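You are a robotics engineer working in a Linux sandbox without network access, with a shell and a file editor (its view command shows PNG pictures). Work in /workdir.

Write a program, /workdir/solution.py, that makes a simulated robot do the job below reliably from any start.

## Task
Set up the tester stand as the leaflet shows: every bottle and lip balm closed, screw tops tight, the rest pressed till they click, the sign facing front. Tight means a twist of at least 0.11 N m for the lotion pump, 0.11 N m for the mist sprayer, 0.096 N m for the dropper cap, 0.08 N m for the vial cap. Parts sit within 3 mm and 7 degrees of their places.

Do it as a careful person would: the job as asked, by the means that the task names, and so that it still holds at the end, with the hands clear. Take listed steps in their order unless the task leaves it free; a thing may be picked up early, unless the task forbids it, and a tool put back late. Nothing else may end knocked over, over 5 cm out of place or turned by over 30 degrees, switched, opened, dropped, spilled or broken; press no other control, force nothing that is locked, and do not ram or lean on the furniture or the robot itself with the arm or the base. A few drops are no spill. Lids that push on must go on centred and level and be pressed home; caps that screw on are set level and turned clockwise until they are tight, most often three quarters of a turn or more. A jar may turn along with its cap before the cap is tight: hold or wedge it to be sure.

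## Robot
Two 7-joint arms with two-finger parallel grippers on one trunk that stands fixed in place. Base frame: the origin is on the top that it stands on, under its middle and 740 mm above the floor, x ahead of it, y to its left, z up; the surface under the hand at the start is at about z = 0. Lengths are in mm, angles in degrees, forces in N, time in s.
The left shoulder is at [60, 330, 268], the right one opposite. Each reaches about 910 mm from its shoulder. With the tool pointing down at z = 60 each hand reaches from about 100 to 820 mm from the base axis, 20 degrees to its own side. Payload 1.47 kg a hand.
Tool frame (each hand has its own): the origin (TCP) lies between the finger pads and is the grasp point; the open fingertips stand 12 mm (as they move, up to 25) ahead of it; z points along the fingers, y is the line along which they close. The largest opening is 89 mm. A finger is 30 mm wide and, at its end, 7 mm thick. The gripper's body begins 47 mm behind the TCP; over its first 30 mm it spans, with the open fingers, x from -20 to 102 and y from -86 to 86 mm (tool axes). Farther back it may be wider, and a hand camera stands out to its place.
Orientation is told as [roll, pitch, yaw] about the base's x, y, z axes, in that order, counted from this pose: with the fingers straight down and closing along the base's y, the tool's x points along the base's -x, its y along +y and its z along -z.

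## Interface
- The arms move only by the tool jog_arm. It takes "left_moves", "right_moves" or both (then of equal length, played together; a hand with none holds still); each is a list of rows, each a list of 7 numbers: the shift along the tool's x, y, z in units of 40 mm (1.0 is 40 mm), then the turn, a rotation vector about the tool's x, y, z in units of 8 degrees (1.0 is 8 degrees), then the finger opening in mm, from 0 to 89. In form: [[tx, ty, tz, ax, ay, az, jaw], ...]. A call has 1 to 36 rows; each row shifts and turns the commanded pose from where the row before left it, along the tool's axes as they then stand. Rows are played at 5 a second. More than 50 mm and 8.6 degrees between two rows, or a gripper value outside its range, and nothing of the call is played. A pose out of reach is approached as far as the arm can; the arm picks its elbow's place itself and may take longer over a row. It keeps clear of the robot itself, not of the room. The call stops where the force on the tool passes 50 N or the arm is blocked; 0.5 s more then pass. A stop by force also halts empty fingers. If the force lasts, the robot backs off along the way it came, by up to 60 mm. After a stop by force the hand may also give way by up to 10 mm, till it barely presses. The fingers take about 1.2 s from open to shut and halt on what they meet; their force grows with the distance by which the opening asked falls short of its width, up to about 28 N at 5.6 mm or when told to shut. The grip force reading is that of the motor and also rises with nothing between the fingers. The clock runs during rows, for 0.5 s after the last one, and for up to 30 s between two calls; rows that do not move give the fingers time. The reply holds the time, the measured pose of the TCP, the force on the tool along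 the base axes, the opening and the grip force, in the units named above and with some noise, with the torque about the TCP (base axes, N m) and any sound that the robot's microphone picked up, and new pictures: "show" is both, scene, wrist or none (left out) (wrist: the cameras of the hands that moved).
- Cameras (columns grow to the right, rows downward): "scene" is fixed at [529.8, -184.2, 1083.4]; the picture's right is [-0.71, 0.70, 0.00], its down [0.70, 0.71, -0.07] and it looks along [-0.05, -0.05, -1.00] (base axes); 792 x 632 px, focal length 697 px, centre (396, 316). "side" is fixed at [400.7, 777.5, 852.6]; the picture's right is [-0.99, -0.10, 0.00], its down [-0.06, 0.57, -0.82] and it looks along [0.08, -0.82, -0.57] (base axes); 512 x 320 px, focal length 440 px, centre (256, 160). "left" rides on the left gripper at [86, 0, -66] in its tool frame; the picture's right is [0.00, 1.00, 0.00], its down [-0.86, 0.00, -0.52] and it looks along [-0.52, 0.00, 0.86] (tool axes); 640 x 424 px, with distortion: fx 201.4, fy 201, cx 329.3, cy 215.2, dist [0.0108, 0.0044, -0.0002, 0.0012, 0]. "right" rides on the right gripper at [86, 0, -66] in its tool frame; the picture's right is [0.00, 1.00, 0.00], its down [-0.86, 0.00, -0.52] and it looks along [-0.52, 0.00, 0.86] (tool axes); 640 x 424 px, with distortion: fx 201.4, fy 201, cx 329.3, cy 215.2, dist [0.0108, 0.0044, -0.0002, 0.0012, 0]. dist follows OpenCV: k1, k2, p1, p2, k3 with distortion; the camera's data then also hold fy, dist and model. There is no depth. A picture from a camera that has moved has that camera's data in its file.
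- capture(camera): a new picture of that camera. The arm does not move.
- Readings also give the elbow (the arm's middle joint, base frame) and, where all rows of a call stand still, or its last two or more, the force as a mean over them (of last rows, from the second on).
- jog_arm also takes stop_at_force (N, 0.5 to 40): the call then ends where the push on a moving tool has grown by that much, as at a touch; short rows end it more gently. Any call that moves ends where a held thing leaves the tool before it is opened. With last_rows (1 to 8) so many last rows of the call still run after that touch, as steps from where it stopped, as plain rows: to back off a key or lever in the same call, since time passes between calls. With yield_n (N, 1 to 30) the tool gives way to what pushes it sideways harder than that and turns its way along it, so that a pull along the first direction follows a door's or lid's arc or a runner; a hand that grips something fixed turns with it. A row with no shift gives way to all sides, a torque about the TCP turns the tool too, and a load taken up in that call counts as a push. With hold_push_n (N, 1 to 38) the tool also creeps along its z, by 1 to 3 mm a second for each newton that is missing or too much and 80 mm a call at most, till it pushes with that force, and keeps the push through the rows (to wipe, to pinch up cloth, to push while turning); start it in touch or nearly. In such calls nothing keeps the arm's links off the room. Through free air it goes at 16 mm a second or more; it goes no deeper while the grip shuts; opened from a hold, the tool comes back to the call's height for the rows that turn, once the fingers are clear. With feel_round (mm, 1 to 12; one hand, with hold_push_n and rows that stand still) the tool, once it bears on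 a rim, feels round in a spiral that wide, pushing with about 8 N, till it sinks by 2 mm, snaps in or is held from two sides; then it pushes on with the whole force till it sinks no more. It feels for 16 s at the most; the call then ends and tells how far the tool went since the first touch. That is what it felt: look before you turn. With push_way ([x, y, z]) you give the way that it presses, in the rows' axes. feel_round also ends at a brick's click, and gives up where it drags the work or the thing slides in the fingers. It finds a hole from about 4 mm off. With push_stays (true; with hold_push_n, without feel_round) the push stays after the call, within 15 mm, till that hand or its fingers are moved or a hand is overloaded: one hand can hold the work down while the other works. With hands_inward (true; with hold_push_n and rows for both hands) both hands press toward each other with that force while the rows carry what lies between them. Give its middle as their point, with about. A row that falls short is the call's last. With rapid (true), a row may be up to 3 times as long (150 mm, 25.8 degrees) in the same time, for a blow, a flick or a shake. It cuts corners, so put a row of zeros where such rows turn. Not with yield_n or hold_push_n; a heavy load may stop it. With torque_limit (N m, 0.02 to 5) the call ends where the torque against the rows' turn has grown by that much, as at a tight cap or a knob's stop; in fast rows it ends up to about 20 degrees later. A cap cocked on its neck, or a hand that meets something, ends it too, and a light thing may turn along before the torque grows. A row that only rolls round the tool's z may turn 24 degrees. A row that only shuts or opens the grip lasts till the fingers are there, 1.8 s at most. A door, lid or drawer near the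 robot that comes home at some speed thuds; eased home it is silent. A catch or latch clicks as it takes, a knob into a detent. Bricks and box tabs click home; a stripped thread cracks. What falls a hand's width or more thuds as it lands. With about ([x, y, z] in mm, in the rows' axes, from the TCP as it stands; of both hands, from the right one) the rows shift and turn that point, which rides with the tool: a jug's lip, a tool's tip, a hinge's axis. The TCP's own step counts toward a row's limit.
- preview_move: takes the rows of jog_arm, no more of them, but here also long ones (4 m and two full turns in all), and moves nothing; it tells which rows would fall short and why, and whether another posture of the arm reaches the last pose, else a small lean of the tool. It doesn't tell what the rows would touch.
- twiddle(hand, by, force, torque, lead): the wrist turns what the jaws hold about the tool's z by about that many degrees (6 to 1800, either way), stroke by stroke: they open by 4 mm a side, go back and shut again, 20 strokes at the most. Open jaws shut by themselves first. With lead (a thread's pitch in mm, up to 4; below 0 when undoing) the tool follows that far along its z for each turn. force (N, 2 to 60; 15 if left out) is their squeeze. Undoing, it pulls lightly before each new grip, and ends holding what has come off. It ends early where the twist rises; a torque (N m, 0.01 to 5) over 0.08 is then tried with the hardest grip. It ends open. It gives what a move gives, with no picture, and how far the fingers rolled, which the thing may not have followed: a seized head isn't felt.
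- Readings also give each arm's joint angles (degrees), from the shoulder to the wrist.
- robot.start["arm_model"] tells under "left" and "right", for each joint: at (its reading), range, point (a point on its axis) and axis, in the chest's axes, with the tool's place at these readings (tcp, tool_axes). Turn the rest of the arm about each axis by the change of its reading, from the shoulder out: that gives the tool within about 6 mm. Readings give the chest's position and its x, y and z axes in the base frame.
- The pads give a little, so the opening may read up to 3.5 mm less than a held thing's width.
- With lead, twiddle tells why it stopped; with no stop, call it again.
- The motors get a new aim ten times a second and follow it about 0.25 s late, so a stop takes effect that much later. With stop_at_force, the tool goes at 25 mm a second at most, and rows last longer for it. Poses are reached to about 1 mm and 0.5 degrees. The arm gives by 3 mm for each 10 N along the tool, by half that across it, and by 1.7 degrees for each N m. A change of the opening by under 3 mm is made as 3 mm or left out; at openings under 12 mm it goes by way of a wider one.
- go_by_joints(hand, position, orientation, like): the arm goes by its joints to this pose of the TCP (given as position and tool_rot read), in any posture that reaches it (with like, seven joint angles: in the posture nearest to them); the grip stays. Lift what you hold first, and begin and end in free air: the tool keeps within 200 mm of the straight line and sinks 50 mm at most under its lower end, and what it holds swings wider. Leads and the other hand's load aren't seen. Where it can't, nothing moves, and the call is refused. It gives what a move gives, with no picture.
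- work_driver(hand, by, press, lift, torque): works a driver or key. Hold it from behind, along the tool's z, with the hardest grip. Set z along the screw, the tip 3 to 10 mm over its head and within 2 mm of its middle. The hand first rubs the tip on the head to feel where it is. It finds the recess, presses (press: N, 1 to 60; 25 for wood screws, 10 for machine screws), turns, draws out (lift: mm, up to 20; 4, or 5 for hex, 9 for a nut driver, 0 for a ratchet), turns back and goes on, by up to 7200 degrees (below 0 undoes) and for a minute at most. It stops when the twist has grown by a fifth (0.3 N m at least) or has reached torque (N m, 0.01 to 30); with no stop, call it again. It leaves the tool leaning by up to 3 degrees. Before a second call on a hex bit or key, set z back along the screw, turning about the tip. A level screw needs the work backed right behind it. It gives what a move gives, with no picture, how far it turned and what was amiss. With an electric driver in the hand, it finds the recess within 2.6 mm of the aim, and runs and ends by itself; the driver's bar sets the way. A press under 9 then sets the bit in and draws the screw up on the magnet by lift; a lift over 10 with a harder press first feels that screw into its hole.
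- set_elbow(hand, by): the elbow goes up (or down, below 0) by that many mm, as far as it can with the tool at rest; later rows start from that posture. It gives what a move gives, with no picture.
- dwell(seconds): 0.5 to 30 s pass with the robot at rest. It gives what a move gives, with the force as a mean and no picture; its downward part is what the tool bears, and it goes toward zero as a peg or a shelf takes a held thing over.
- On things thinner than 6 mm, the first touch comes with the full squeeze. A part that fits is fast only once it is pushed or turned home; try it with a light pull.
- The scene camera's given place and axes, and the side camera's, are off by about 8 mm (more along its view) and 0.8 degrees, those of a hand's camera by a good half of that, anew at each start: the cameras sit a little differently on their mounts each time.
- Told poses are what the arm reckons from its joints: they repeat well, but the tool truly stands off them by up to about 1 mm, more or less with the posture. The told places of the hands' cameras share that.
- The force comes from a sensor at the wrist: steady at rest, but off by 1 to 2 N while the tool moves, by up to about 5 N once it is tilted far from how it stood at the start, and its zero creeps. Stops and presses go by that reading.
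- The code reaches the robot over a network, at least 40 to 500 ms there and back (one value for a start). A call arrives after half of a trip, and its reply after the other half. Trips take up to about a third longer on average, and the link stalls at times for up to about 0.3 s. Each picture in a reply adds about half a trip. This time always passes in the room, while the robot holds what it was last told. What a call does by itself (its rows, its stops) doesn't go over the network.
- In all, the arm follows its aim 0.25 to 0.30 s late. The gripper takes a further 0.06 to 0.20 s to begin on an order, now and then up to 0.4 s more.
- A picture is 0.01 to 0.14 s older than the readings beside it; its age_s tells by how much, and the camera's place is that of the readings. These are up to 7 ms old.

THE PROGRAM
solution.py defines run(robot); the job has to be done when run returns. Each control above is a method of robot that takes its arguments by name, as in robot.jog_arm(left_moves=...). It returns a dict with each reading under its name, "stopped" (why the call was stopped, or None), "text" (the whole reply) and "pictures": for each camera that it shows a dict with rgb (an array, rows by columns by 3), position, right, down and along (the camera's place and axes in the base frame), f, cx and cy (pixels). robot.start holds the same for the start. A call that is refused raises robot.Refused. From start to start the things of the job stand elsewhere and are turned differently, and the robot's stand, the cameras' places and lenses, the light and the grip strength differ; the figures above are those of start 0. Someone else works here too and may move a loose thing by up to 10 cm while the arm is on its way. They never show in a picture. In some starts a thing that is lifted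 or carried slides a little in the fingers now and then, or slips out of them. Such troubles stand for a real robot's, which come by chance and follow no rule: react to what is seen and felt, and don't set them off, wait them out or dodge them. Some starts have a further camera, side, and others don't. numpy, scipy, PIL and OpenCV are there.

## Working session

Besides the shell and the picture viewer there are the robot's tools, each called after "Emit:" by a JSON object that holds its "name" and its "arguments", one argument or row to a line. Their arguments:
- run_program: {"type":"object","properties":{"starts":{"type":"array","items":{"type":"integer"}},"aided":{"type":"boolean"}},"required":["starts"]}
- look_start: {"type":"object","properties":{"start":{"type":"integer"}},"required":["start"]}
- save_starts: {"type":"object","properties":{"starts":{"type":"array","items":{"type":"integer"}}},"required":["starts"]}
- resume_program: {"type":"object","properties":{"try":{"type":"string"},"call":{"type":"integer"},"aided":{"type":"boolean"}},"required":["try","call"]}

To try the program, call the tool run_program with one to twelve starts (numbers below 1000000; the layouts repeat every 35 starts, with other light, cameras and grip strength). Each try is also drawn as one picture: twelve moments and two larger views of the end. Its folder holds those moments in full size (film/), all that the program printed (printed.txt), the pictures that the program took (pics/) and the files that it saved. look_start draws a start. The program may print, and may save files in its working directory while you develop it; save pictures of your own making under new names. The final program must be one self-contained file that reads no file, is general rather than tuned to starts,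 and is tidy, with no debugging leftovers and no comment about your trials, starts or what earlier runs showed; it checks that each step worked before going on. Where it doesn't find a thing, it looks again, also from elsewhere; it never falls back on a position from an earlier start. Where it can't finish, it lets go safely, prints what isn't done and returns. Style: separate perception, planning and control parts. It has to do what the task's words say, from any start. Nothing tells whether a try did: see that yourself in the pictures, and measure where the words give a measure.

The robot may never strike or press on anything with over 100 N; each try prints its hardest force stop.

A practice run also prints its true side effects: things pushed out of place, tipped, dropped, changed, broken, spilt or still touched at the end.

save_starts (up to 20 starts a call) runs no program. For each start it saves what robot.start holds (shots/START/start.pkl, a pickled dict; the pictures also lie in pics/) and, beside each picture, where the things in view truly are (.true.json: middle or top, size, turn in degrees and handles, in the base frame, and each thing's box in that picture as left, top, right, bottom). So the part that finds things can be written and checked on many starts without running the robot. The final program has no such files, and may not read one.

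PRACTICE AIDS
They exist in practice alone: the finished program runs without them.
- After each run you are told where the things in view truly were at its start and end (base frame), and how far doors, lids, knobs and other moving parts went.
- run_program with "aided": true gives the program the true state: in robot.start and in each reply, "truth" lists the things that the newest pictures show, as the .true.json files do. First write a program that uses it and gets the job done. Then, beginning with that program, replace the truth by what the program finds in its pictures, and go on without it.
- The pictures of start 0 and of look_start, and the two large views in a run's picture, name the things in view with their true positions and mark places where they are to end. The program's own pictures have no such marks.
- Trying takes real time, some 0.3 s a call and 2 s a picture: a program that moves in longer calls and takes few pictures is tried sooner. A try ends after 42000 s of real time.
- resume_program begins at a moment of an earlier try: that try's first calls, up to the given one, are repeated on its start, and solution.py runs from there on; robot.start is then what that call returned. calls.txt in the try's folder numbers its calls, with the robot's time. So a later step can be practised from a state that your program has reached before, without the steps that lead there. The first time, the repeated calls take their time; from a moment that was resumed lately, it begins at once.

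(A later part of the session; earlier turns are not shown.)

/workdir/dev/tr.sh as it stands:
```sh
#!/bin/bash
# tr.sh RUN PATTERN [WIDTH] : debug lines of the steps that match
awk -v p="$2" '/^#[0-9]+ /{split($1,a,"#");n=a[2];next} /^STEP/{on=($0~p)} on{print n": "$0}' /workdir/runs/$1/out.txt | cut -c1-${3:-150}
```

```bash
cd /workdir/dev; ./tr.sh 036_start45 "dropper|roller" 150 | grep -v SCREW; ./tr.sh 036_start38 "lotion pump|secure|roller|yellow tube" 150 | grep -v "SCREW\|SEATED\|WAYUP"; ./tr.sh 036_start40 "roller" 150
```

```text
28: STEP secure dropper cap 8.0
35: LOCATE dropper cap set() [188.1 133.7  19.5] [ 0.1  0.3 -0.5] h127 t90
35: PLAN dropper cap 21.4 right span23 [46.3 -0.  -5.4] (-188, -30, 31, 11.2) (-45, -30, 41, 1.1)
42: SIGHT dropper cap 0.47 0.48 n128 d0.59 [-2.5 -1.6  0. ]
42: AGAIN 0.48 [-2.5 -1.6  0. ] 0
44: SIGHT dropper cap 0.43 0.36 n134 d0.61 [-0.2 -0.3 -0.1]
44: AGAIN 0.36 [-0.2 -0.3 -0.1] 0
45: Trouble: the fingers did not get down to the dropper cap (stopped in row 5 (right hand): the force on the tool changed by as much as was asked; th
329: STEP dropper cap
335: LOCATE dropper cap set() [184.6 114.   19.6] [-0.1  0.2  0.2] h126 t90
335: PLAN dropper cap 21.8 right span6 [-19.6  -0.   21.7] (-9, 0, 24, 10.9) (-135, 0, 24, 1.6)
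341: SIGHT dropper cap 0.68 0.69 n128 d0.41 [-0.2  0.1  0. ]
343: SIGHT dropper cap 0.68 0.71 n203 d0.38 [ 0.4  0.3 -0. ]
345: Trouble: the fingers did not get down to the dropper cap (stopped in row 3 (right hand): the force on the tool changed by as much as was asked; t
346: STEP dropper cap
354: LOCATE dropper cap set() [185.  113.8  19.5] [-0.3  0.  -0.1] h127 t90
354: PLAN dropper cap 31.0 right span13 [86.1 -0.  30.2] (-188, 5, 31, 14.2) (-135, 5, 31, 1.3)
361: SIGHT dropper cap 0.79 0.79 n115 d0.41 [ 0.5 -0.7  0. ]
363: SIGHT dropper cap 0.76 0.72 n182 d0.40 [-0.1  0.1  0.1]
368: HOLD 0.78 n198 d0.67 [ 0.1  0.1 -0.3] 0.5
378: HOLD 0.76 n202 d0.32 [0.1 0.2 0. ] 0.2
388: LOCATE dropper cap set() [ 185.  -137.3   19.3] [-0.3 -0.1  0.1] h179 t90
388: PLAN dropper cap 8.3 right span23 [-57.4   0.   33.8] (44, -15, 41, 0.5) (-245, 75, 41, 4.0)
391: SIGHT dropper cap 0.72 0.74 n148 d0.58 [0.5 0.1 0. ]
393: SIGHT dropper cap 0.75 0.76 n152 d0.56 [ 0.   0.3 -0. ]
398: HOLD 0.86 n126 d0.70 [-0.   0.3 -0.1] 0.6
404: HOLD 0.89 n127 d0.56 [ 1.1 -0.3 -0.1] 0.1
408: HOLD 0.91 n245 d0.53 [-0.7  0.   0. ] 0.1
408: WAYUP False
408: SEATED serum bottle 0.71 n112 d0.43 [-0.2  0.2 -0. ] [40.2 17.3 33.9]
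411: INSERT dropper cap gap -0.2 foot 48.4 [-0.1  0.7]
414: SEATED dropper cap 0.83 n87 d0.42 [ 0.3 -0.   0. ] [40.  17.2 49.1]
419: SEATED dropper cap 0.85 n167 d0.50 [ 0.5 -0.4  0. ] [39.3 17.1 49.1]
459: STEP roller insert
468: LOCATE roller insert set() [330.9 155.6   7.5] [ 0.5  0.3 -0.4] h-60 t90
468: PLAN roller insert 19.6 right span21 [ 12.  -10.5  20.5] (-105, -30, 39, 5.4) (-45, -30, 39, 0.8)
474: SIGHT roller insert 0.10 0.00 n7 d2.89 [-5.2 -4.8  0. ]
476: SIGHT roller insert 0.23 0.00 n0 d1.39 [-1.2 -1.3  0. ]
480: Trouble: the fingers closed to 0 mm where the roller insert should be.
481: STEP roller insert
490: LOCATE roller insert set() [326.1 148.    7.5] [15.2  8.1 -0.1] h-54 t90
490: PLAN roller insert 24.7 right span23 [-14.3  10.1  19.1] (-264, 30, 35, 10.7) (-300, 30, 41, 0.6)
497: SIGHT roller insert 0.78 0.77 n53 d0.44 [-0.  0.  0.]
499: SIGHT roller insert 0.76 0.74 n72 d0.42 [-0.1 -0.2  0. ]
518: LOCATE roller insert set() [316.8 -64.4  15.6] [ 0.7 -0.5 -0. ] h-91 t90
518: PLAN roller insert 10.4 right span15 [-23.2   0.   20.5] (-226, 0, 33, 2.5) (-245, 90, 33, 3.1)
524: SIGHT roller insert 0.81 0.82 n73 d0.53 [-0.1 -0.5 -0. ]
526: SIGHT roller insert 0.83 0.79 n77 d0.52 [-0.1  0.2 -0. ]
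531: HOLD 0.84 n73 d0.78 [-0.2 -0.4 -0.4] 0.1
534: HOLD 0.94 n67 d0.45 [ 0.   0.6 -0. ] 0.1
538: HOLD 0.91 n139 d0.45 [-0.1 -0.3 -0. ] 0.1
538: WAYUP False
538: SEATED scent vial 0.77 n87 d0.48 [ 0.5  0.1 -0. ] [97.6 16.3 34. ]
541: INSERT roller insert gap 1.1 foot 91.6 [ 0.6 -0.4]
544: SEATED roller insert 0.84 n144 d0.46 [-0.2 -0.2  0. ] [97.6 16.7 91.3]
550: SEATED roller insert 0.87 n147 d0.48 [0.8 0.7 0. ] [97.6 15.6 91.3]
558: PRESS roller insert first 0.4 last -0.7 top 111.0 1
30: STEP secure slim cover 16.0
38: LOCATE slim cover set() [348.7 -95.4  18.8] [-0.5 -0.3 -0.1] h-94 t90
38: PLAN slim cover 7.7 right span22 [13.5  0.  17.5] (-49, 0, 40, 1.4) (-90, 0, 40, 0.4)
42: SIGHT slim cover 0.96 0.96 n92 d0.46 [ 0.  -0.3 -0.1]
44: SIGHT slim cover 0.92 0.89 n105 d0.45 [ 0.2 -0.  -0. ]
49: HOLD 0.94 n68 d0.73 [-0.1  0.4  0.2] 0.3
51: HOLD 0.80 n70 d0.41 [ 0.4 -0.2  0. ] 0.2
172: STEP lotion pump
180: LOCATE lotion pump set() [380.5 140.4  13.1] [-1.4  0.2 -3. ] h96 t90
180: PLAN lotion pump 16.3 right span27 [-79.6   0.   46.6] (-39, -20, 45, 10.7) (-205, 70, 45, 1.8)
187: SIGHT lotion pump 0.18 0.18 n236 d0.68 [ 0.8  0.9 -0. ]
187: AGAIN 0.18 [ 0.8  0.9 -0. ] 0
187: Trouble: the lotion pump is no longer as it was.
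187: STEP lotion pump
194: LOCATE lotion pump set() [428.4 186.8  13.2] [-66.7   1.    0.1] h108 t89
198: LOCATE lotion pump set() [428.1 186.3  13.3] [0.6 0.1 0. ] h109 t90
198: PLAN lotion pump 21.8 right span27 [73.8 -0.  20.3] (-206, 0, 45, 13.7) (-315, 0, 45, 1.2)
206: SIGHT lotion pump 0.88 0.88 n225 d0.47 [-0.  -0.3 -0. ]
208: SIGHT lotion pump 0.87 0.85 n246 d0.43 [ 0.1  0.1 -0. ]
213: HOLD 0.96 n259 d0.59 [-0.4 -0.4 -0.3] 0.8
221: HOLD 0.92 n251 d0.39 [-1.2  0.2 -0.1] 0.1
231: LOCATE lotion pump {'dropper cap'} [ 126.4 -138.2   21.4] [-0.4 -0.1 -0.4] h0 t90
231: PLAN lotion pump 5.2 right span27 [-83.1   0.   40.2] (-135, -15, 45, 0.6) (-205, 75, 45, 1.7)
234: SIGHT lotion pump 0.85 0.85 n234 d0.53 [ 0.  -0.  -0.1]
236: SIGHT lotion pump 0.87 0.87 n245 d0.48 [-0.3 -0.1 -0.2]
241: HOLD 0.99 n221 d0.66 [-0.4  0.2 -0.8] 0.4
244: HOLD 0.98 n233 d0.50 [-0.3 -0.9  0.1] 0.1
248: HOLD 0.96 n468 d0.48 [0.4 0.5 0.1] 0.2
251: INSERT lotion pump gap 0.6 foot 49.9 [0.  0.2]
446: STEP roller insert
458: LOCATE roller insert {'slim cover'} [293.5  99.1  15.4] [ 1.3  1.1 -0. ] h-135 t90
458: PLAN roller insert 22.6 right span21 [-12.  -10.5  20.5] (-180, 15, 39, 10.9) (-135, 15, 39, 1.1)
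465: SIGHT roller insert 0.80 0.82 n51 d0.49 [-0.1  0.1 -0. ]
467: SIGHT roller insert 0.81 0.79 n61 d0.45 [-0.2  0.   0. ]
499: LOCATE roller insert set() [  95.6 -138.    15.4] [ 0.2 -0.7  0.1] h-92 t90
499: PLAN roller insert 8.2 right span15 [-23.2  -0.   20.5] (-227, 0, 33, 0.5) (-235, 90, 33, 2.7)
502: SIGHT roller insert 0.86 0.86 n69 d0.51 [-0.  -0.3  0. ]
504: SIGHT roller insert 0.83 0.86 n84 d0.50 [0.2 0.1 0. ]
509: HOLD 0.90 n72 d0.77 [ 0.  -0.4  0.2] 0.1
511: Trouble: the right arm was stopped on its way (stopped (right hand): the held thing left the tool; the commanded pose is now the measured one).
511: Putting down: the roller insert slipped out of the fingers.
511: STEP roller insert
525: LOCATE roller insert set() [  42.3 -155.2   15.5] [-0.4 -0.2 -0. ] h82 t90
525: PLAN roller insert 8.9 right span15 [-23.2   0.   20.5] (-53, 0, 33, 0.5) (-235, 90, 33, 3.6)
528: SIGHT roller insert 0.81 0.79 n72 d0.51 [ 0.1  0.1 -0. ]
530: SIGHT roller insert 0.81 0.80 n82 d0.50 [ 0. -0. -0.]
535: HOLD 0.96 n72 d0.78 [0.1 0.5 0.1] 0.5
539: HOLD 0.99 n74 d0.44 [-1.1 -0.4 -0.1] 0.1
543: HOLD 0.97 n142 d0.43 [-0.6 -0.3 -0.1] 0.1
546: INSERT roller insert gap -0.8 foot 90.5 [-0.1 -0. ]
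564: PRESS roller insert first 0.3 last -0.9 top 111.2 1
791: STEP yellow tube
798: LOCATE yellow tube set() [-117.   128.3   43.5] [ 0.7 -0.2 -0.6] h96 t0
798: PLAN yellow tube 3.2 right span17 [ 3.1  0.  48.7] (-165, -5, 35, 0.9) (-265, -5, 35, 2.2)
801: SIGHT yellow tube 0.81 0.83 n93 d0.46 [ 0.1  0.1 -0. ]
803: SIGHT yellow tube 0.82 0.80 n197 d0.41 [-0.2 -0.2  0.1]
808: HOLD 0.96 n176 d0.53 [ 0.1  0.1 -0.1] 0.2
809: Trouble: the right arm was stopped on its way (stopped (right hand): the held thing left the tool; the commanded pose is now the measured one).
809: Putting down: the yellow tube slipped out of the fingers.
809: STEP yellow tube
823: LOCATE yellow tube set() [-143.5   47.4   16.5] [-0.6 -0.4 -0.1] h37 t90
823: PLAN yellow tube 20.2 right span60 [-1.5 30.  19.3] (-188, -20, 78, 5.0) (-180, -20, 78, 0.3)
827: SIGHT yellow tube 0.80 0.79 n105 d0.46 [ 0.4 -0.2  0.1]
829: SIGHT yellow tube 0.81 0.84 n165 d0.33 [-0.5 -0.  -0.1]
846: LOCATE yellow tube set() [-200.5   98.4   16.2] [ 0.1 -0.3 -0.3] h45 t90
846: PLAN yellow tube 7.3 right span17 [-38.3  -0.   28.2] (-90, -10, 35, 0.5) (-215, 80, 35, 4.1)
849: SIGHT yellow tube 0.91 0.93 n175 d0.50 [ 0.  -0.2  0. ]
851: SIGHT yellow tube 0.89 0.86 n180 d0.49 [ 0.  -0.2  0.1]
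856: HOLD 0.71 n149 d0.75 [-0.2  0.4 -0.3] 0.7
861: HOLD 0.94 n158 d0.44 [-0.9 -0.5  0.1] 0.2
865: HOLD 0.93 n310 d0.44 [ 0.2 -0.2  0. ] 0.2
865: STAND 0.81 [-0.1 -0.   0.2]
868: INSERT yellow tube gap 10.8 foot 26.5 [-0.3 -0.5]
869: HOLD 0.96 n156 d0.44 [ 0.5 -0.2 -0. ] 0.1
872: INSERT yellow tube gap -0.5 foot 15.4 [-0.2 -0.1]
29: STEP secure roller insert 8.0
36: LOCATE roller insert set() [351.3  75.5  16.4] [1.9 0.3 0.7] h28 t72
36: PLAN roller insert 18.5 right span21 [  6.8 -10.   23.6] (-17, -15, 39, 4.9) (-45, -15, 39, 0.5)
42: SIGHT roller insert 0.44 0.43 n65 d0.65 [-0.1  0.2 -0. ]
42: AGAIN 0.81 [-0.6 -0.1 -0.9] 18
44: SIGHT roller insert 0.77 0.76 n83 d0.49 [-0.1  0.4 -0. ]
44: Trouble: there is no room for the fingers at the roller insert.
442: STEP roller insert
451: LOCATE roller insert set() [351.7  76.2  15.8] [ 0.1 -0.8  0.2] h30 t90
451: PLAN roller insert 18.8 right span21 [ 12.  -10.5  20.5] (-15, -20, 39, 4.4) (-45, -20, 39, 0.3)
455: SIGHT roller insert 0.80 0.80 n71 d0.53 [0.3 0.4 0. ]
457: SIGHT roller insert 0.78 0.80 n81 d0.50 [ 0.2 -0.1  0.1]
477: LOCATE roller insert set() [198.7   9.3  15.3] [ 0.2  0.3 -0.5] h-1 t90
477: PLAN roller insert 9.2 right span15 [-23.3   0.   20.5] (-136, 0, 33, 0.5) (-195, 90, 33, 3.8)
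480: SIGHT roller insert 0.71 0.75 n73 d0.54 [-0.4  0.1  0. ]
482: SIGHT roller insert 0.71 0.69 n77 d0.53 [ 0.4 -0.2 -0. ]
487: HOLD 0.92 n71 d0.77 [-0.3  0.  -0.5] 0.3
490: HOLD 0.91 n70 d0.47 [ 0.  -0.3  0. ] 0.0
494: HOLD 0.92 n142 d0.46 [-0.3 -0.  -0. ] 0.0
494: WAYUP False
494: SEATED scent vial 0.78 n152 d0.45 [ 0.6  0.2 -0. ] [97.4 16.  34. ]
497: INSERT roller insert gap 0.2 foot 90.9 [-0.1 -0.1]
500: SEATED roller insert 0.83 n150 d0.45 [ 0.1 -0.3  0. ] [97.1 16.1 91.3]
506: SEATED roller insert 0.81 n156 d0.49 [-0.4  0.9  0. ] [98.  15.7 91.3]
513: PRESS roller insert first 0.5 last -0.5 top 111.2 1
```

```bash
cd /workdir/dev; ls; wc -l src/*; cp -r src old/src_036 2>/dev/null; ls old
```

```text
__pycache__
a1.py
a2.py
age.py
armfit.py
build.py
cal1.py
cal2.py
cal3.py
collect.py
crop.py
dry.py
drycollect.py
dryjob.py
dryreal.py
ds.py
e1.py
e2.py
e3.py
e4.py
e5.py
e6.py
e7.py
e8.py
ed.py
exp.py
g.sh
harness.py
hd.py
hd031.pkl
hl.py
lg.sh
lyingcovers.pkl
measure.py
mk_surveys.py
mkhard.py
mont.py
old
out.txt
param.txt
pics.pkl
prof.py
rect.py
rl.py
rolls.py
show.py
src
sv.py
t1.py
t10.py
t2.py
t23.py
t29.py
t3.py
t4.py
t5.py
t6.py
t7.py
t8.py
tar.py
tbody.py
tcap.py
tcap2.py
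tclose.py
tcov.py
tedge.py
thard.py
top.py
tpeek.py
tposes.py
tr.sh
track.py
tsearch.py
tshort.py
tsight.py
tsign.py
tsign2.py
tsv.py
tway.py
tway2.py
tway3.py
tway4.py
u1.py
u2.py
u3.py
u4.py
u5.py
u6.py
u7.py
v1.py
v10.py
v2.py
v3.py
v4.py
v5.py
v6.py
v7.py
v8.py
v9.py
w1.py
w2.py
w3.py
w4.py
w5.py
w6.py
w7.py
w8.py
widths.py
worlds
x1.py
x2.py
xk.py
xv.py
y1.py
y2.py
y3.py
y4.py
y5.py
y6.py
y7.pkl
y7.py
y8.py
y9.py
      0 src/__pycache__
    169 src/a_geometry.py
    126 src/b_robot.py
    208 src/c_things.py
    101 src/d2_parts.py
    369 src/d3_search.py
    261 src/d4_judge.py
    410 src/d_vision.py
    687 src/e_planning.py
    225 src/f_control.py
    157 src/g_scout.py
    389 src/h_skills.py
    166 src/i_job.py
   3268 total
src_033
src_034
src_035
src_036
src_ctx5
t1.py
t10.py
t2.py
t3.py
t4.py
t5.py
t6.py
t7.py
t8.py
t9.py
zero.pywc: src/__pycache__: Is a directory
```

```bash
cd /workdir/dev; cat src/h_skills.py
```

```text
from g_scout import *
# ======================================================================================================================
# CONTROL: taking, setting, screwing and pressing
# ======================================================================================================================


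class Skills:
    """What a hand does with one part. Each skill checks its own result and raises Trouble where that is amiss."""

    NEAR = 28.0                                  # the height above a grip from which the last look is taken
    LEAD, TURNING_PUSH, HARDEST_PRESS = 3.0, 17.0, 42.0

    def __init__(self, rig, scout):
        self.rig, self.scout = rig, scout
        self.turned = {}                         # how far each top has been screwed since it was set on

    @property
    def world(self):
        return self.rig.world

    def sight(self, views, name):
        """Corrects a loose part's pose from new views, and makes sure that it has not been moved or rolled away.

        The last view counts most, since the arm's own errors are there the most like those at the grip.
        """
        world, kind, screens = self.world, KINDS[name], world_screens(self.world, name)
        before, spread = world.parts[name], spread_of(kind, world.parts[name])
        fit = fit_around(views, kind, before, screens, spread, 2 if kind.length else 5)
        last = fit_part(views[-1:], kind, fit.pose, screens, np.minimum(spread / 2, 0.6), reaches=(2.0, 1.3))
        print("SIGHT", name, f"{fit.share:.2f} {last.share:.2f} n{last.count} d{fit.doubt:.2f}", carry(last.pose, UP * kind.middle) - world.middle(name))  # DEBUG
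        if last.count > 15 and last.near < 0.73:
            last = reconsidered(views[-1:], world, kind, last, screens, 0.17)
            print("AGAIN", f"{last.share:.2f}", carry(last.pose, UP * kind.middle) - world.middle(name), round(angle_between(last.pose[:3, 2], before[:3, 2])))  # DEBUG
        pose = same_way_round(kind, last.pose, before)
        if last.count > 15 and last.share < 0.35 or angle_between(pose[:3, 2], before[:3, 2]) > 30:
            raise Trouble(f"the {name} is no longer as it was")
        world.parts[name] = pose

    def grip_pose(self, name, transfer):
        """Where the tool has to be to take a part as planned, now that its pose is known better."""
        kind, pose = KINDS[name], self.world.parts[name]
        low = tool_for(transfer.pick.low, transfer.hold, pose, keep_heading=kind.length > 0)
        return shifted(low, UP * max(floor_at(self.world, kind, pose) - pad_bottom(low, transfer.span), 0))

    def reach_round(self, hand, low, name):
        """Lowers the open fingers on both sides of a part."""
        for height in (12.0, 0.0):
            short = hand.feel_down(shifted(low, UP * height), pace=3.0, force=4.0)
            if short + height > 2.5 and hand.stopped or short > 4:
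                hand.arm.in_vain.append(low)
                raise Trouble(f"the fingers did not get down to the {name} ({hand.stopped or 'the arm fell short'})")

    def pick(self, hand, name, transfer):
        rig, world, kind, stroke = self.rig, self.world, KINDS[name], transfer.pick
        rig.approach(hand, stroke)
        views = [rig.view(hand.side)]
        self.sight(views, name)
        hand.glide(shifted(self.grip_pose(name, transfer), UP * self.NEAR))
        views.append(rig.view(hand.side))
        self.sight(views, name)
        low = self.grip_pose(name, transfer)
        free = rig.room(hand, handled=name).fits(shifted(low, UP * 0.5), stroke.opening)
        if not free and apart(low, stroke.low)[0] > 2.5:
            raise Trouble(f"there is no room for the fingers at the {name}")
        self.reach_round(hand, low, name)
        hand.set_jaw(0)
        felt = min(set(COVERS) - world.seated, key=lambda cover: abs(KINDS[cover].width - hand.width), default=name)
        if name in COVERS and felt != name and transfer.span == kind.width and hand.grips(KINDS[felt].width):
            world.swap(*COVERS)
            hand.set_jaw(stroke.opening)
            raise Trouble(f"the {name} turns out to be the {felt}")
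        if not (hand.grips(transfer.span) or is_askew(transfer.hold) and hand.width > kind.width - 4):
            width = hand.width
            hand.set_jaw(stroke.opening)
            hand.arm.in_vain.append(low)
            raise Trouble(f"the fingers closed to {width:.0f} mm where the {name} should be")
        source = world.parts.pop(name)
        hand.held, hand.hold = kind, between_jaws(kind, np.linalg.inv(hand.pose) @ source)
        hand.span, hand.downward = transfer.span, None
        hand.rise()
        spread = TAKEN_LYING_SPREAD if is_lying(source) else TAKEN_STANDING_SPREAD
        self.measure_hold(hand, [rig.view(hand.side)], spread)

    def check_grip(self, hand):
        """Makes sure that the part is still between the fingers as it was; if it is gone, it is sought below them."""
        kind, below = hand.held, hand.pose[:3, 3]
        if hand.grips(hand.span):
            return
        if hand.width > 2 and hand.grips(hand.width):
            hand.span = hand.width
            if is_askew(hand.hold):
                return
            raise Trouble(f"the {kind.name} has slid out of its grip")
        hand.held, below[2] = None, self.world.ground(below) + kind.width / 2
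        self.world.parts[kind.name] = along(below - [kind.middle, 0, 0], direction(0.0))
        self.world.mark_lost(kind.name)
        raise Trouble(f"the {kind.name} slipped out of the fingers")

    def measure_hold(self, hand, views, spread=CARRIED_SPREAD):
        """Looks how a part is held. It slides downwards if at all; when just taken, it may be off along its axis."""
        self.check_grip(hand)
        if is_askew(hand.hold):
            return
        down, axis, before = unit(-UP @ hand.pose[:3, :3] * [1, 0, 1]), hand.hold[:3, 2], hand.downward
        ways = [down, axis, -axis] if before is None else [down, unit(down + before), before]
        fit = fit_hold([view.in_tool_frame() for view in views], hand.held, hand.hold, spread, ways)
        print("HOLD", f"{fit.near:.2f} n{fit.count} d{fit.doubt:.2f}", carry(fit.pose, UP * hand.held.middle) - carry(hand.hold, UP * hand.held.middle), f"{angle_between(fit.pose[:3, 2], hand.hold[:3, 2]):.1f}")  # DEBUG
        hand.hold, hand.downward = fit.pose, down

    def check_way_up(self, hand, views):
        """Makes sure that a cap or a clear cover, which is now upright, has its closed end at the top."""
        kind, views = hand.held, [view.in_tool_frame() for view in views]
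        print("WAYUP", closedness(views, kind, hand.hold, Screens(), True) if kind.clear else kind.is_cap and hollowness(views, kind, flipped(kind, hand.hold), Screens()))  # DEBUG
        if self.world.sure.get(kind.name) != "touch" and wrong_way_round(views, kind, hand.hold, Screens(), True):
            self.upside_down(hand, "sight")

    def upside_down(self, hand, told_by):
        self.world.sure[hand.held.name] = told_by
        hand.hold = hand.hold @ make_pose(turn(1, 180.0), UP * hand.held.height)
        raise Trouble(f"the {hand.held.name} is held upside down")

    def bring(self, hand, stroke):
        """Carries the held part to the top of a stroke, and looks whether it has slid on the way."""
        self.rig.approach(hand, stroke)
        self.measure_hold(hand, [self.rig.view(hand.side)])

    def let_go(self, hand, opening):
        """Opens the fingers on a part that rests on something, and withdraws."""
        self.world.parts[hand.held.name] = hand.pose @ hand.hold
        hand.held = None
        hand.set_jaw(opening)
        hand.rise()

    def lay_down(self, hand, stroke, pose):
        """Leaves the held part loose, at about that pose."""
        kind = hand.held
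        self.bring(hand, stroke)
        low, room = tool_for(stroke.low, hand.hold, pose, keep_heading=kind.length > 0), self.rig.room(hand)
        if is_askew(hand.hold) or not (room.fits(shifted(low, UP * 2.5), stroke.opening)
                                       and can_reach(hand.arm, room, hand.joints, low)):
            low = stroke.low
        hand.move(shifted(low, UP * 8), pace=5.0, stop_at_force=4.0)
        if not hand.stopped:
            spare = pad_bottom(low, hand.span) - floor_at(self.world, kind, pose)
            hand.feel_down(shifted(low, -UP * np.clip(spare, 3, 15)))
        if hand.width < 2:
            self.check_grip(hand)
        self.let_go(hand, stroke.opening)

    def setting_pose(self, hand, stroke):
        """Where the tool has to be to set the held part in place, as it is now held."""
        kind, target, room = hand.held, resting_place(self.world, hand.held.name), self.rig.room(hand)
        low = tool_for(stroke.low, hand.hold, target, keep_heading=kind.length > 0)
        distance, angle = apart(low, stroke.low)
        free = room.fits(shifted(low, UP * 2.5), stroke.opening) and can_reach(hand.arm, room, hand.joints, low)
        if pad_bottom(low, kind.width) < target[2, 3] + kind.reach - 3 or not free and max(distance, angle) > 3:
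            raise Trouble(f"the {kind.name} has shifted too far in the fingers")
        return low

    def aim(self, hand, stroke):
        """Looks past the held part at its place. Returns the tool pose that sets it there."""
        rig, world, kind = self.rig, self.world, hand.held
        low, depth = self.setting_pose(hand, stroke), entry_depth(kind)
        rim = carry(resting_place(world, kind.name), ring(kind.width / 2, depth, 12))

        def screens_at(pose):
            return (hand_screens(pose, hand.width) + part_screens(kind, pose @ hand.hold) + world_screens(world, kind.on))

        views = []
        for pose in plan_peeks(hand.arm, rig.room(hand), hand.joints, shifted(low, UP * (depth + 8)), hand.opening,
                               hand.load, rim, screens_at):
            hand.glide(pose)
            views.append(rig.view(hand.side))
        self.measure_hold(hand, views)
        self.check_way_up(hand, views)
        if not kind.on:
            self.measure_stand(views)
        elif not self.measure_seated(views, kind.on):
            raise Trouble(f"the {kind.on} is not seen in its place")
        return self.setting_pose(hand, stroke)

    def measure_stand(self, views):
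        stand, share = fit_stand(views, self.world.stand, world_screens(self.world))
        print("STAND", f"{share:.2f}", stand[:3, 3] - self.world.stand[:3, 3])  # DEBUG
        if share < 0.3:
            raise Trouble("the stand is not where it was")
        self.world.stand = stand

    def measure_seated(self, views, name):
        """Corrects the pose of a part in the stand. Tells whether the views show it there."""
        fit = fit_seated(views, self.world, name)
        print("SEATED", name, f"{fit.share:.2f} n{fit.count} d{fit.doubt:.2f}", fit.pose[:3, 3] - self.world.parts[name][:3, 3], carry(np.linalg.inv(self.world.stand), fit.pose[:3, 3]))  # DEBUG
        if fit.share > 0.3 and fit.count > 15:
            self.world.parts[name] = fit.pose
        return self.world.parts[name] is fit.pose

    def confirm_seated(self, hand, name):
        """Makes sure that a part is in its place: by a look from where the hand is, or else from the front."""
        if not (self.measure_seated([self.rig.view(hand.side)], name)
                or self.measure_seated(self.scout.look_at_seated(hand, name), name)):
            self.world.mark_lost(name)
            raise Trouble(f"the {name} is not seen in its place")

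    def lower(self, hand, low):
        """Lowers the held part towards the tool pose low till it meets something. Returns how far above low that is."""
        kind = hand.held
        force, pace = (3.0, 0.7) if kind.on else (6.0, 1.1)
        for height, speed in ((engagement(kind) + 3, 2.5 * pace), (-6.0, pace)):
            if hand.height > low[2, 3] + height + 1.5:
                hand.feel_down(shifted(low, UP * height), speed, force)
                self.check_grip(hand)
                if hand.stopped:
                    print("INSERT", kind.name, f"gap {hand.height - low[2, 3]:.1f} foot {(hand.pose @ hand.hold)[2, 3]:.1f}", hand.pose[:2, 3] - low[:2, 3])  # DEBUG
                    return hand.height - low[2, 3]
        raise Trouble(f"the {kind.name} found nothing to rest on")

    def insert(self, hand, stroke, low):
        """Lowers the held part till it rests in its place. Where it meets a rim, it tries again a little to the side.

        A screw top is not lifted for that, since it would take its bottle along if it has caught the thread. A roomy
        cap or cover that does not begin to go down is upside down.
        """
        kind = hand.held
        slack = max(0.45 * engagement(kind), 2.5)
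        hand.glide(shifted(low, UP * (entry_depth(kind) + 7)))
        gap = self.lower(hand, low)
        if (kind.clear or kind.is_cap and kind.twist) and gap > entry_depth(kind) - 2.5:
            self.upside_down(hand, "touch")
        for offset in np.vstack([np.zeros(3), ring(1.0, 0, 6)[[3, 0, 2, 5, 4, 1]], ring(1.9, 0, 10), ring(2.8, 0, 12)]):
            if gap < slack:
                return
            if not offset.any():
                self.measure_hold(hand, [self.rig.view(hand.side)])
                before, low = low, self.setting_pose(hand, stroke)
                gap = (hand.pose @ hand.hold)[2, 3] - (low @ hand.hold)[2, 3]
                if gap < slack or max(apart(before, low)) < 1:
                    continue
            if kind.twist and gap < engagement(kind) + 4:
                gap, slack = gap - hand.feel_round(3.5), 7.5
                break
            aim = shifted(low, turn(2, azimuth(low[:3, 1]) + 90) @ offset)
            hand.glide(shifted(hand.pose, UP * 3), pace=3.0)
            hand.glide(shifted(aim, UP * (gap + 3)), pace=2.0)
            gap = self.lower(hand, aim)
        if gap >= slack:
            raise Trouble(f"the {kind.name} does not go into its place")

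    def tip_in(self, hand, low):
        """Puts the sign into its slot, which is barely longer: one corner first, which is drawn against the slot's end.

        Where a corner meets the stand's top, it is tried again a little to the side.
        """
        kind, home, depth = hand.held, low @ hand.hold, entry_depth(hand.held)
        first, drawn = np.array([-kind.length / 2, 0, 0]), -3.0

        def tipped(angle, *shift):
            return home @ make_pose(turn(1, -angle), first + shift) @ upright(-first) @ np.linalg.inv(hand.hold)

        def from_home(corner):
            return carry(np.linalg.inv(home) @ hand.pose @ hand.hold, corner) - corner

        for across in (0.0, -1.5, 1.5, -3.0, 3.0, 0.0, -1.5, 1.5, -4.5, 4.5):
            hand.move(tipped(4, 7, across, depth + 6))
            hand.feel_down(tipped(4, 7, across, depth - 7), pace=1.0, force=4.0)
            if from_home(first)[2] < depth - 4:
                hand.move(tipped(4, drawn, across, depth - 7), pace=1.5, stop_at_force=8.0)
                end = from_home(first)[0] - 0.7 * bool(hand.stopped)
                hand.move(tipped(0, end, across, depth - 11), pace=1.2, stop_at_force=5.0)
                print("TIP", across, drawn, round(end, 1), bool(hand.stopped), from_home(first), from_home(-first))  # DEBUG
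                if from_home(-first)[2] < depth - 5 and self.lower(hand, tipped(0, end + 1, across / 2, 0)) < 5:
                    return
                drawn -= 2.0
            print("TIP FAILED", across, from_home(first), from_home(-first))  # DEBUG
            self.check_grip(hand)
            hand.move(shifted(hand.pose, UP * (depth + 4)))
        raise Trouble(f"the {kind.name} does not go into its place")

    def set_in_place(self, hand, stroke):
        world, kind, name = self.world, hand.held, hand.held.name
        self.bring(hand, stroke)
        low = self.aim(hand, stroke)
        clicks = hand.clicks
        if kind.length:
            self.tip_in(hand, low)
            self.slide_off(hand)
        else:
            self.insert(hand, stroke, low)
        self.let_go(hand, stroke.opening)
        world.parts[name], self.turned[name] = resting_place(world, name), 0.0
        world.seated.add(name)
        if hand.clicks > clicks and not kind.twist or name in HOLES:
            self.mark_closed(name)
        self.confirm_seated(hand, name)

    def slide_off(self, hand):
        """Lets the sign rock to rest between the barely opened fingers, which then slide off it upwards."""
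        hand.play([], KINDS["sign"].width + 3.3, rest=8)
        hand.move(shifted(hand.pose, UP * 32), pace=3.0)

    def straighten(self, hand, name):
        """Sets the sign upright if it leans in its slot."""
        for _ in range(3):
            print("LEAN", round(sign_lean(self.world), 1))  # DEBUG
            if sign_lean(self.world) < 3:
                return self.mark_closed(name)
            stroke = plan_straightening(hand.arm, self.rig.room(hand, [name]), hand.joints)
            self.rig.approach(hand, stroke)
            self.reach_round(hand, stroke.low, name)
            hand.set_jaw(0)
            self.slide_off(hand)
            hand.rise()
            self.confirm_seated(hand, name)
        raise Trouble(f"the {name} leans in its slot")

    def mark_closed(self, name):
        self.world.parts[name] = shifted(self.world.parts[name], -UP * KINDS[name].travel)
        self.world.closed.add(name)

    def come_over(self, hand, name, stroke):
        """Brings the empty hand over a part in the stand. Returns the stroke's low pose, corrected by a look."""
        before = self.world.parts[name][:3, 3]
        self.rig.approach(hand, stroke)
        hand.glide(shifted(stroke.low, UP * self.NEAR))
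        self.measure_seated([self.rig.view(hand.side)], name)
        return shifted(stroke.low, (self.world.parts[name][:3, 3] - before) * [1, 1, 0])

    def screw(self, hand, name):
        """Turns a top till the twist is well over what it needs, pushing down so that its bottle stays put.

        A top that binds before it has gone a turn is cocked; it is turned back to find its thread.
        """
        kind, world, turned, binds = KINDS[name], self.world, self.turned, 0
        stroke, arc = plan_turning(hand.arm, self.rig.room(hand, handled=name), kind, world.parts[name], hand.joints)
        low, limit = self.come_over(hand, name, stroke), turned[name] + 1300

        def grip_at(angle):
            return low @ upright(UP * np.clip(self.LEAD * turned[name] / 360, 0, kind.travel), angle)

        self.reach_round(hand, grip_at(0.0), name)
        while turned[name] < limit and binds < 4:
            tare = hand.force
            hand.set_jaw(0)
            if not hand.grips(kind.width):
                if hand.width < kind.width - 3:
                    world.mark_lost(name)
                raise Trouble(f"the fingers do not find the {name}")
            push = self.TURNING_PUSH + 5 * (turned[name] > 850)
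            for share in (0.6, 1.0):
                hand.bear_down(share * push, tare)
            angle = hand.roll(arc, self.LEAD, pace=6.0, torque_limit=1.5 * kind.twist)
            stopped = bool(hand.stopped)
            hand.ease_off()
            turned[name] += angle
            print("SCREW", name, round(turned[name]), f"sunk {low[2, 3] - hand.height:.1f}", stopped)  # DEBUG
            tight = stopped and turned[name] > 360
            if stopped and not tight:
                binds, angle = binds + 1, angle + hand.roll(-angle - 10, self.LEAD, torque_limit=3 * kind.twist)
                turned[name] = max(turned[name] - arc, 0.0)
            hand.set_jaw(stroke.opening)
            if tight:
                hand.rise()
                return self.mark_closed(name)
            if angle > 100:
                hand.glide(grip_at(angle / 2))
            hand.glide(grip_at(0.0))
        raise Trouble(f"the {name} does not get tight")

    def press(self, hand, name):
        """Presses a top with the shut fingertips, harder and harder, till it clicks."""
        kind, world = KINDS[name], self.world
        stroke = plan_pressing(hand.arm, self.rig.room(hand, [name]), kind, world.parts[name], hand.joints)
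        low = self.come_over(hand, name, stroke)
        hand.glide(shifted(low, UP * 6), rest=2)
        tare, clicks = hand.force, hand.clicks
        first = hand.feel_down(shifted(low, -UP * 8)) - 8
        if not hand.stopped or first < -2.5:
            world.mark_lost(name)
            raise Trouble(f"the fingertips do not find the {name}")
        for force in np.arange(10.0, self.HARDEST_PRESS + 1, 8.0):
            if hand.clicks == clicks:
                hand.bear_down(force, tare)
        hand.ease_off()
        hand.move(shifted(low, UP * (first + 1)))  # DEBUG
        last = hand.feel_down(shifted(low, -UP * 10)) - 10  # DEBUG
        print("PRESS", name, f"first {first:.1f} last {last:.1f} top {hand.height - fingertip(0):.1f}", hand.clicks - clicks)  # DEBUG
        hand.rise()
        if hand.clicks == clicks:
            raise Trouble(f"the {name} does not click")
        self.mark_closed(name)
```

```bash
cd /workdir/dev; cat src/i_job.py
```

```text
from h_skills import *
# ======================================================================================================================
# THE JOB
# ======================================================================================================================


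class Job:
    """The leaflet's steps, in its order."""

    TRIES = 8
    AWKWARD = 20.0                               # the cost of a plan from which on it pays to move things first
    ROLL = 27.0                                  # how far a lying part may roll when the mat is shaken

    def __init__(self, robot):
        self.rig = Rig(robot)
        self.scout = Scout(self.rig)
        self.skills = Skills(self.rig, self.scout)
        self.way_back = None                     # the stroke and the pose with which the held part was taken

    @property
    def world(self):
        return self.rig.world

    def plan(self, name, source, without=()):
        """How the right hand would take a part from source to its place; without names parts to leave out."""
        hand, there = self.rig.right, resting_place(self.world, name)
        room = self.rig.room(hand, [name, *without], [(name, source), (name, there)], handled=name)
        return plan_setting(hand.arm, room, name, hand.joints, source)

    def cost_onward(self, name, pose, without=()):
        transfer = self.plan(name, pose, without)
        return transfer.cost if transfer else np.inf

    def take(self, hand, name, transfer):
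        d = lambda st: (round(azimuth(st.low[:3, 0]) - 135), round(np.degrees(np.arcsin(st.low[2, 0]))), st.opening, round(float(st.cost), 1))  # DEBUG
        print("PLAN", name, f"{transfer.cost:.1f}", hand.side, f"span{transfer.span:.0f}", transfer.hold[:3, 3], d(transfer.pick), d(transfer.place))  # DEBUG
        self.way_back = transfer.pick, self.world.parts[name]
        self.skills.pick(hand, name, transfer)

    def stage(self, hand, name, limit):
        """Moves a part to where, and turns it to how, it is easier to take. Returns False if that costs over limit."""
        world, kind, source = self.world, KINDS[name], self.world.parts[name]
        self.rig.park(self.rig.other(hand))
        room, best = self.rig.room(hand, handled=name), None
        for stand_in in stand_ins(kind) if is_lying(source) else [StandIn(kind, kind)]:
            if limit - stand_in.cost > self.AWKWARD - 3 and stand_in.is_free(room, source):
                plan = partial(stand_in.plan, hand.arm, room, hand.joints, source)
                found = best_leaving(world, name, world.middle(name), plan, partial(self.cost_onward, name),
                                     limit - stand_in.cost)
                best, limit = (found, found[0].cost + stand_in.cost - 2) if found else (best, limit)
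        if best:
            self.take(hand, name, best[0])
            self.skills.lay_down(hand, best[0].place, best[1])
        return bool(best)

    def clear_beside(self, name, cost):
        """Moves a neighbour away, if a part is then taken for much less than cost. Tells whether it did."""
        world, pose = self.world, self.world.parts[name]
        gaps = {other: nearest(carry(pose, KINDS[name].skin(6)), carry(its_pose, KINDS[other].skin(6)))
                for other, its_pose in world.others(name, "sign", *world.seated, *world.missing)}
        costs = {other: self.cost_onward(name, pose, [other]) for other in gaps if gaps[other] < 40}
        for other in sorted(costs, key=lambda other: (costs[other], gaps[other])):
            if costs[other] + 10 <= cost:
                self.scout.locate(self.rig.right, other)
                if any(self.stage(hand, other, 2 * self.AWKWARD + 10) for hand in self.rig.hands[::-1]):
                    return True
        return False

    def fetch_and_set(self, name):
        rig = self.rig
        for moves_left in range(4, -1, -1):
            self.scout.locate(rig.right, name)
            transfer = self.plan(name, self.world.parts[name])
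            cost = transfer.cost if transfer else np.inf
            if not (moves_left and cost > self.AWKWARD and (
                    self.stage(rig.right, name, cost - 3) or self.stage(rig.left, name, cost - 8)
                    or self.clear_beside(name, cost))):
                break
        if not transfer:
            raise Trouble(f"no way is found to bring the {name} to its place")
        rig.park(rig.left)
        self.take(rig.right, name, transfer)
        self.skills.set_in_place(rig.right, transfer.place)

    def put_down(self, hand):
        """Leaves what a hand holds where it is best taken up again; else where it came from; else right below."""
        world, kind = self.world, hand.held
        self.skills.check_grip(hand)
        hand.rise()
        room = self.rig.room(hand)
        best = None if kind.length or hand.span != kind.width else best_leaving(
            world, kind.name, hand.pose[:3, 3],
            lambda pose: plan_placing(hand.arm, room, kind, hand.joints, hand.hold, pose, floor_at(world, kind, pose)),
            lambda pose: min(self.cost_onward(kind.name, pose), 60))
        for way in filter(None, (best, self.way_back)):
            try:
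                return self.skills.lay_down(hand, *way)
            except Trouble as trouble:
                print(f"Putting down: {trouble}.")
            if not hand.held:
                return
            self.skills.check_grip(hand)
        hand.feel_down(shifted(hand.pose, -UP * hand.height), pace=8.0)
        self.skills.let_go(hand, hand.width + 12)
        world.missing.add(kind.name)

    def let_go_safely(self):
        """Puts down what a hand holds, and brings both hands into free air."""
        for hand in self.rig.hands:
            hand.ease_off()
            try:
                if hand.held:
                    self.put_down(hand)
            except Trouble as trouble:
                print(f"Putting down: {trouble}.")
            if not hand.held and hand.rise_to is not None and hand.jaw == 0 and hand.width > 5:
                hand.set_jaw(hand.width + 9)
            hand.rise()

    def secure(self, name):
        """Moves a part that could roll off the mat, once that is touched, to where it cannot."""
        try:
            print("STEP secure", name, room_to_roll(self.world, name))  # DEBUG
            self.scout.locate(self.rig.right, name)
            if room_to_roll(self.world, name) < self.ROLL:
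                any(self.stage(hand, name, 2 * self.AWKWARD + 10) for hand in self.rig.hands[::-1])
        except Trouble as trouble:
            print(f"Trouble: {trouble}.")
            self.let_go_safely()

    def do_step(self, name):
        world, kind, hand, skills = self.world, KINDS[name], self.rig.right, self.skills
        for _ in range(self.TRIES):
            if name in world.closed or kind.on and kind.on not in world.closed:
                return
            try:
                print("STEP", name)  # DEBUG
                if name not in world.seated:
                    self.fetch_and_set(name)
                if name not in world.closed:
                    (skills.screw if kind.twist else skills.press if kind.on else skills.straighten)(hand, name)
            except Exception as trouble:         # whatever is amiss, the step is begun anew from a safe state
                isinstance(trouble, Trouble) or __import__("traceback").print_exc(file=__import__("sys").stdout)  # DEBUG
                print(f"Trouble: {trouble}.")
                self.let_go_safely()

    def carry_out(self):
        self.scout.survey()
        rooms = {name: room_to_roll(self.world, name) for name in self.world.parts}
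        for name in sorted(rooms, key=rooms.get):
            if rooms[name] < self.ROLL:
                self.secure(name)
        for name in KINDS:
            self.do_step(name)
        self.rig.park(self.rig.right)


def run(robot):
    job = Job(robot)
    try:
        job.carry_out()
    except (Trouble, robot.Refused) as trouble:
        print(f"Giving up: {trouble}.")
        job.let_go_safely()
    undone = [name for name in KINDS if not job.world or name not in job.world.closed]
    print("Not done: " + ", ".join(undone) + "." if undone else "The stand is set up.")
```

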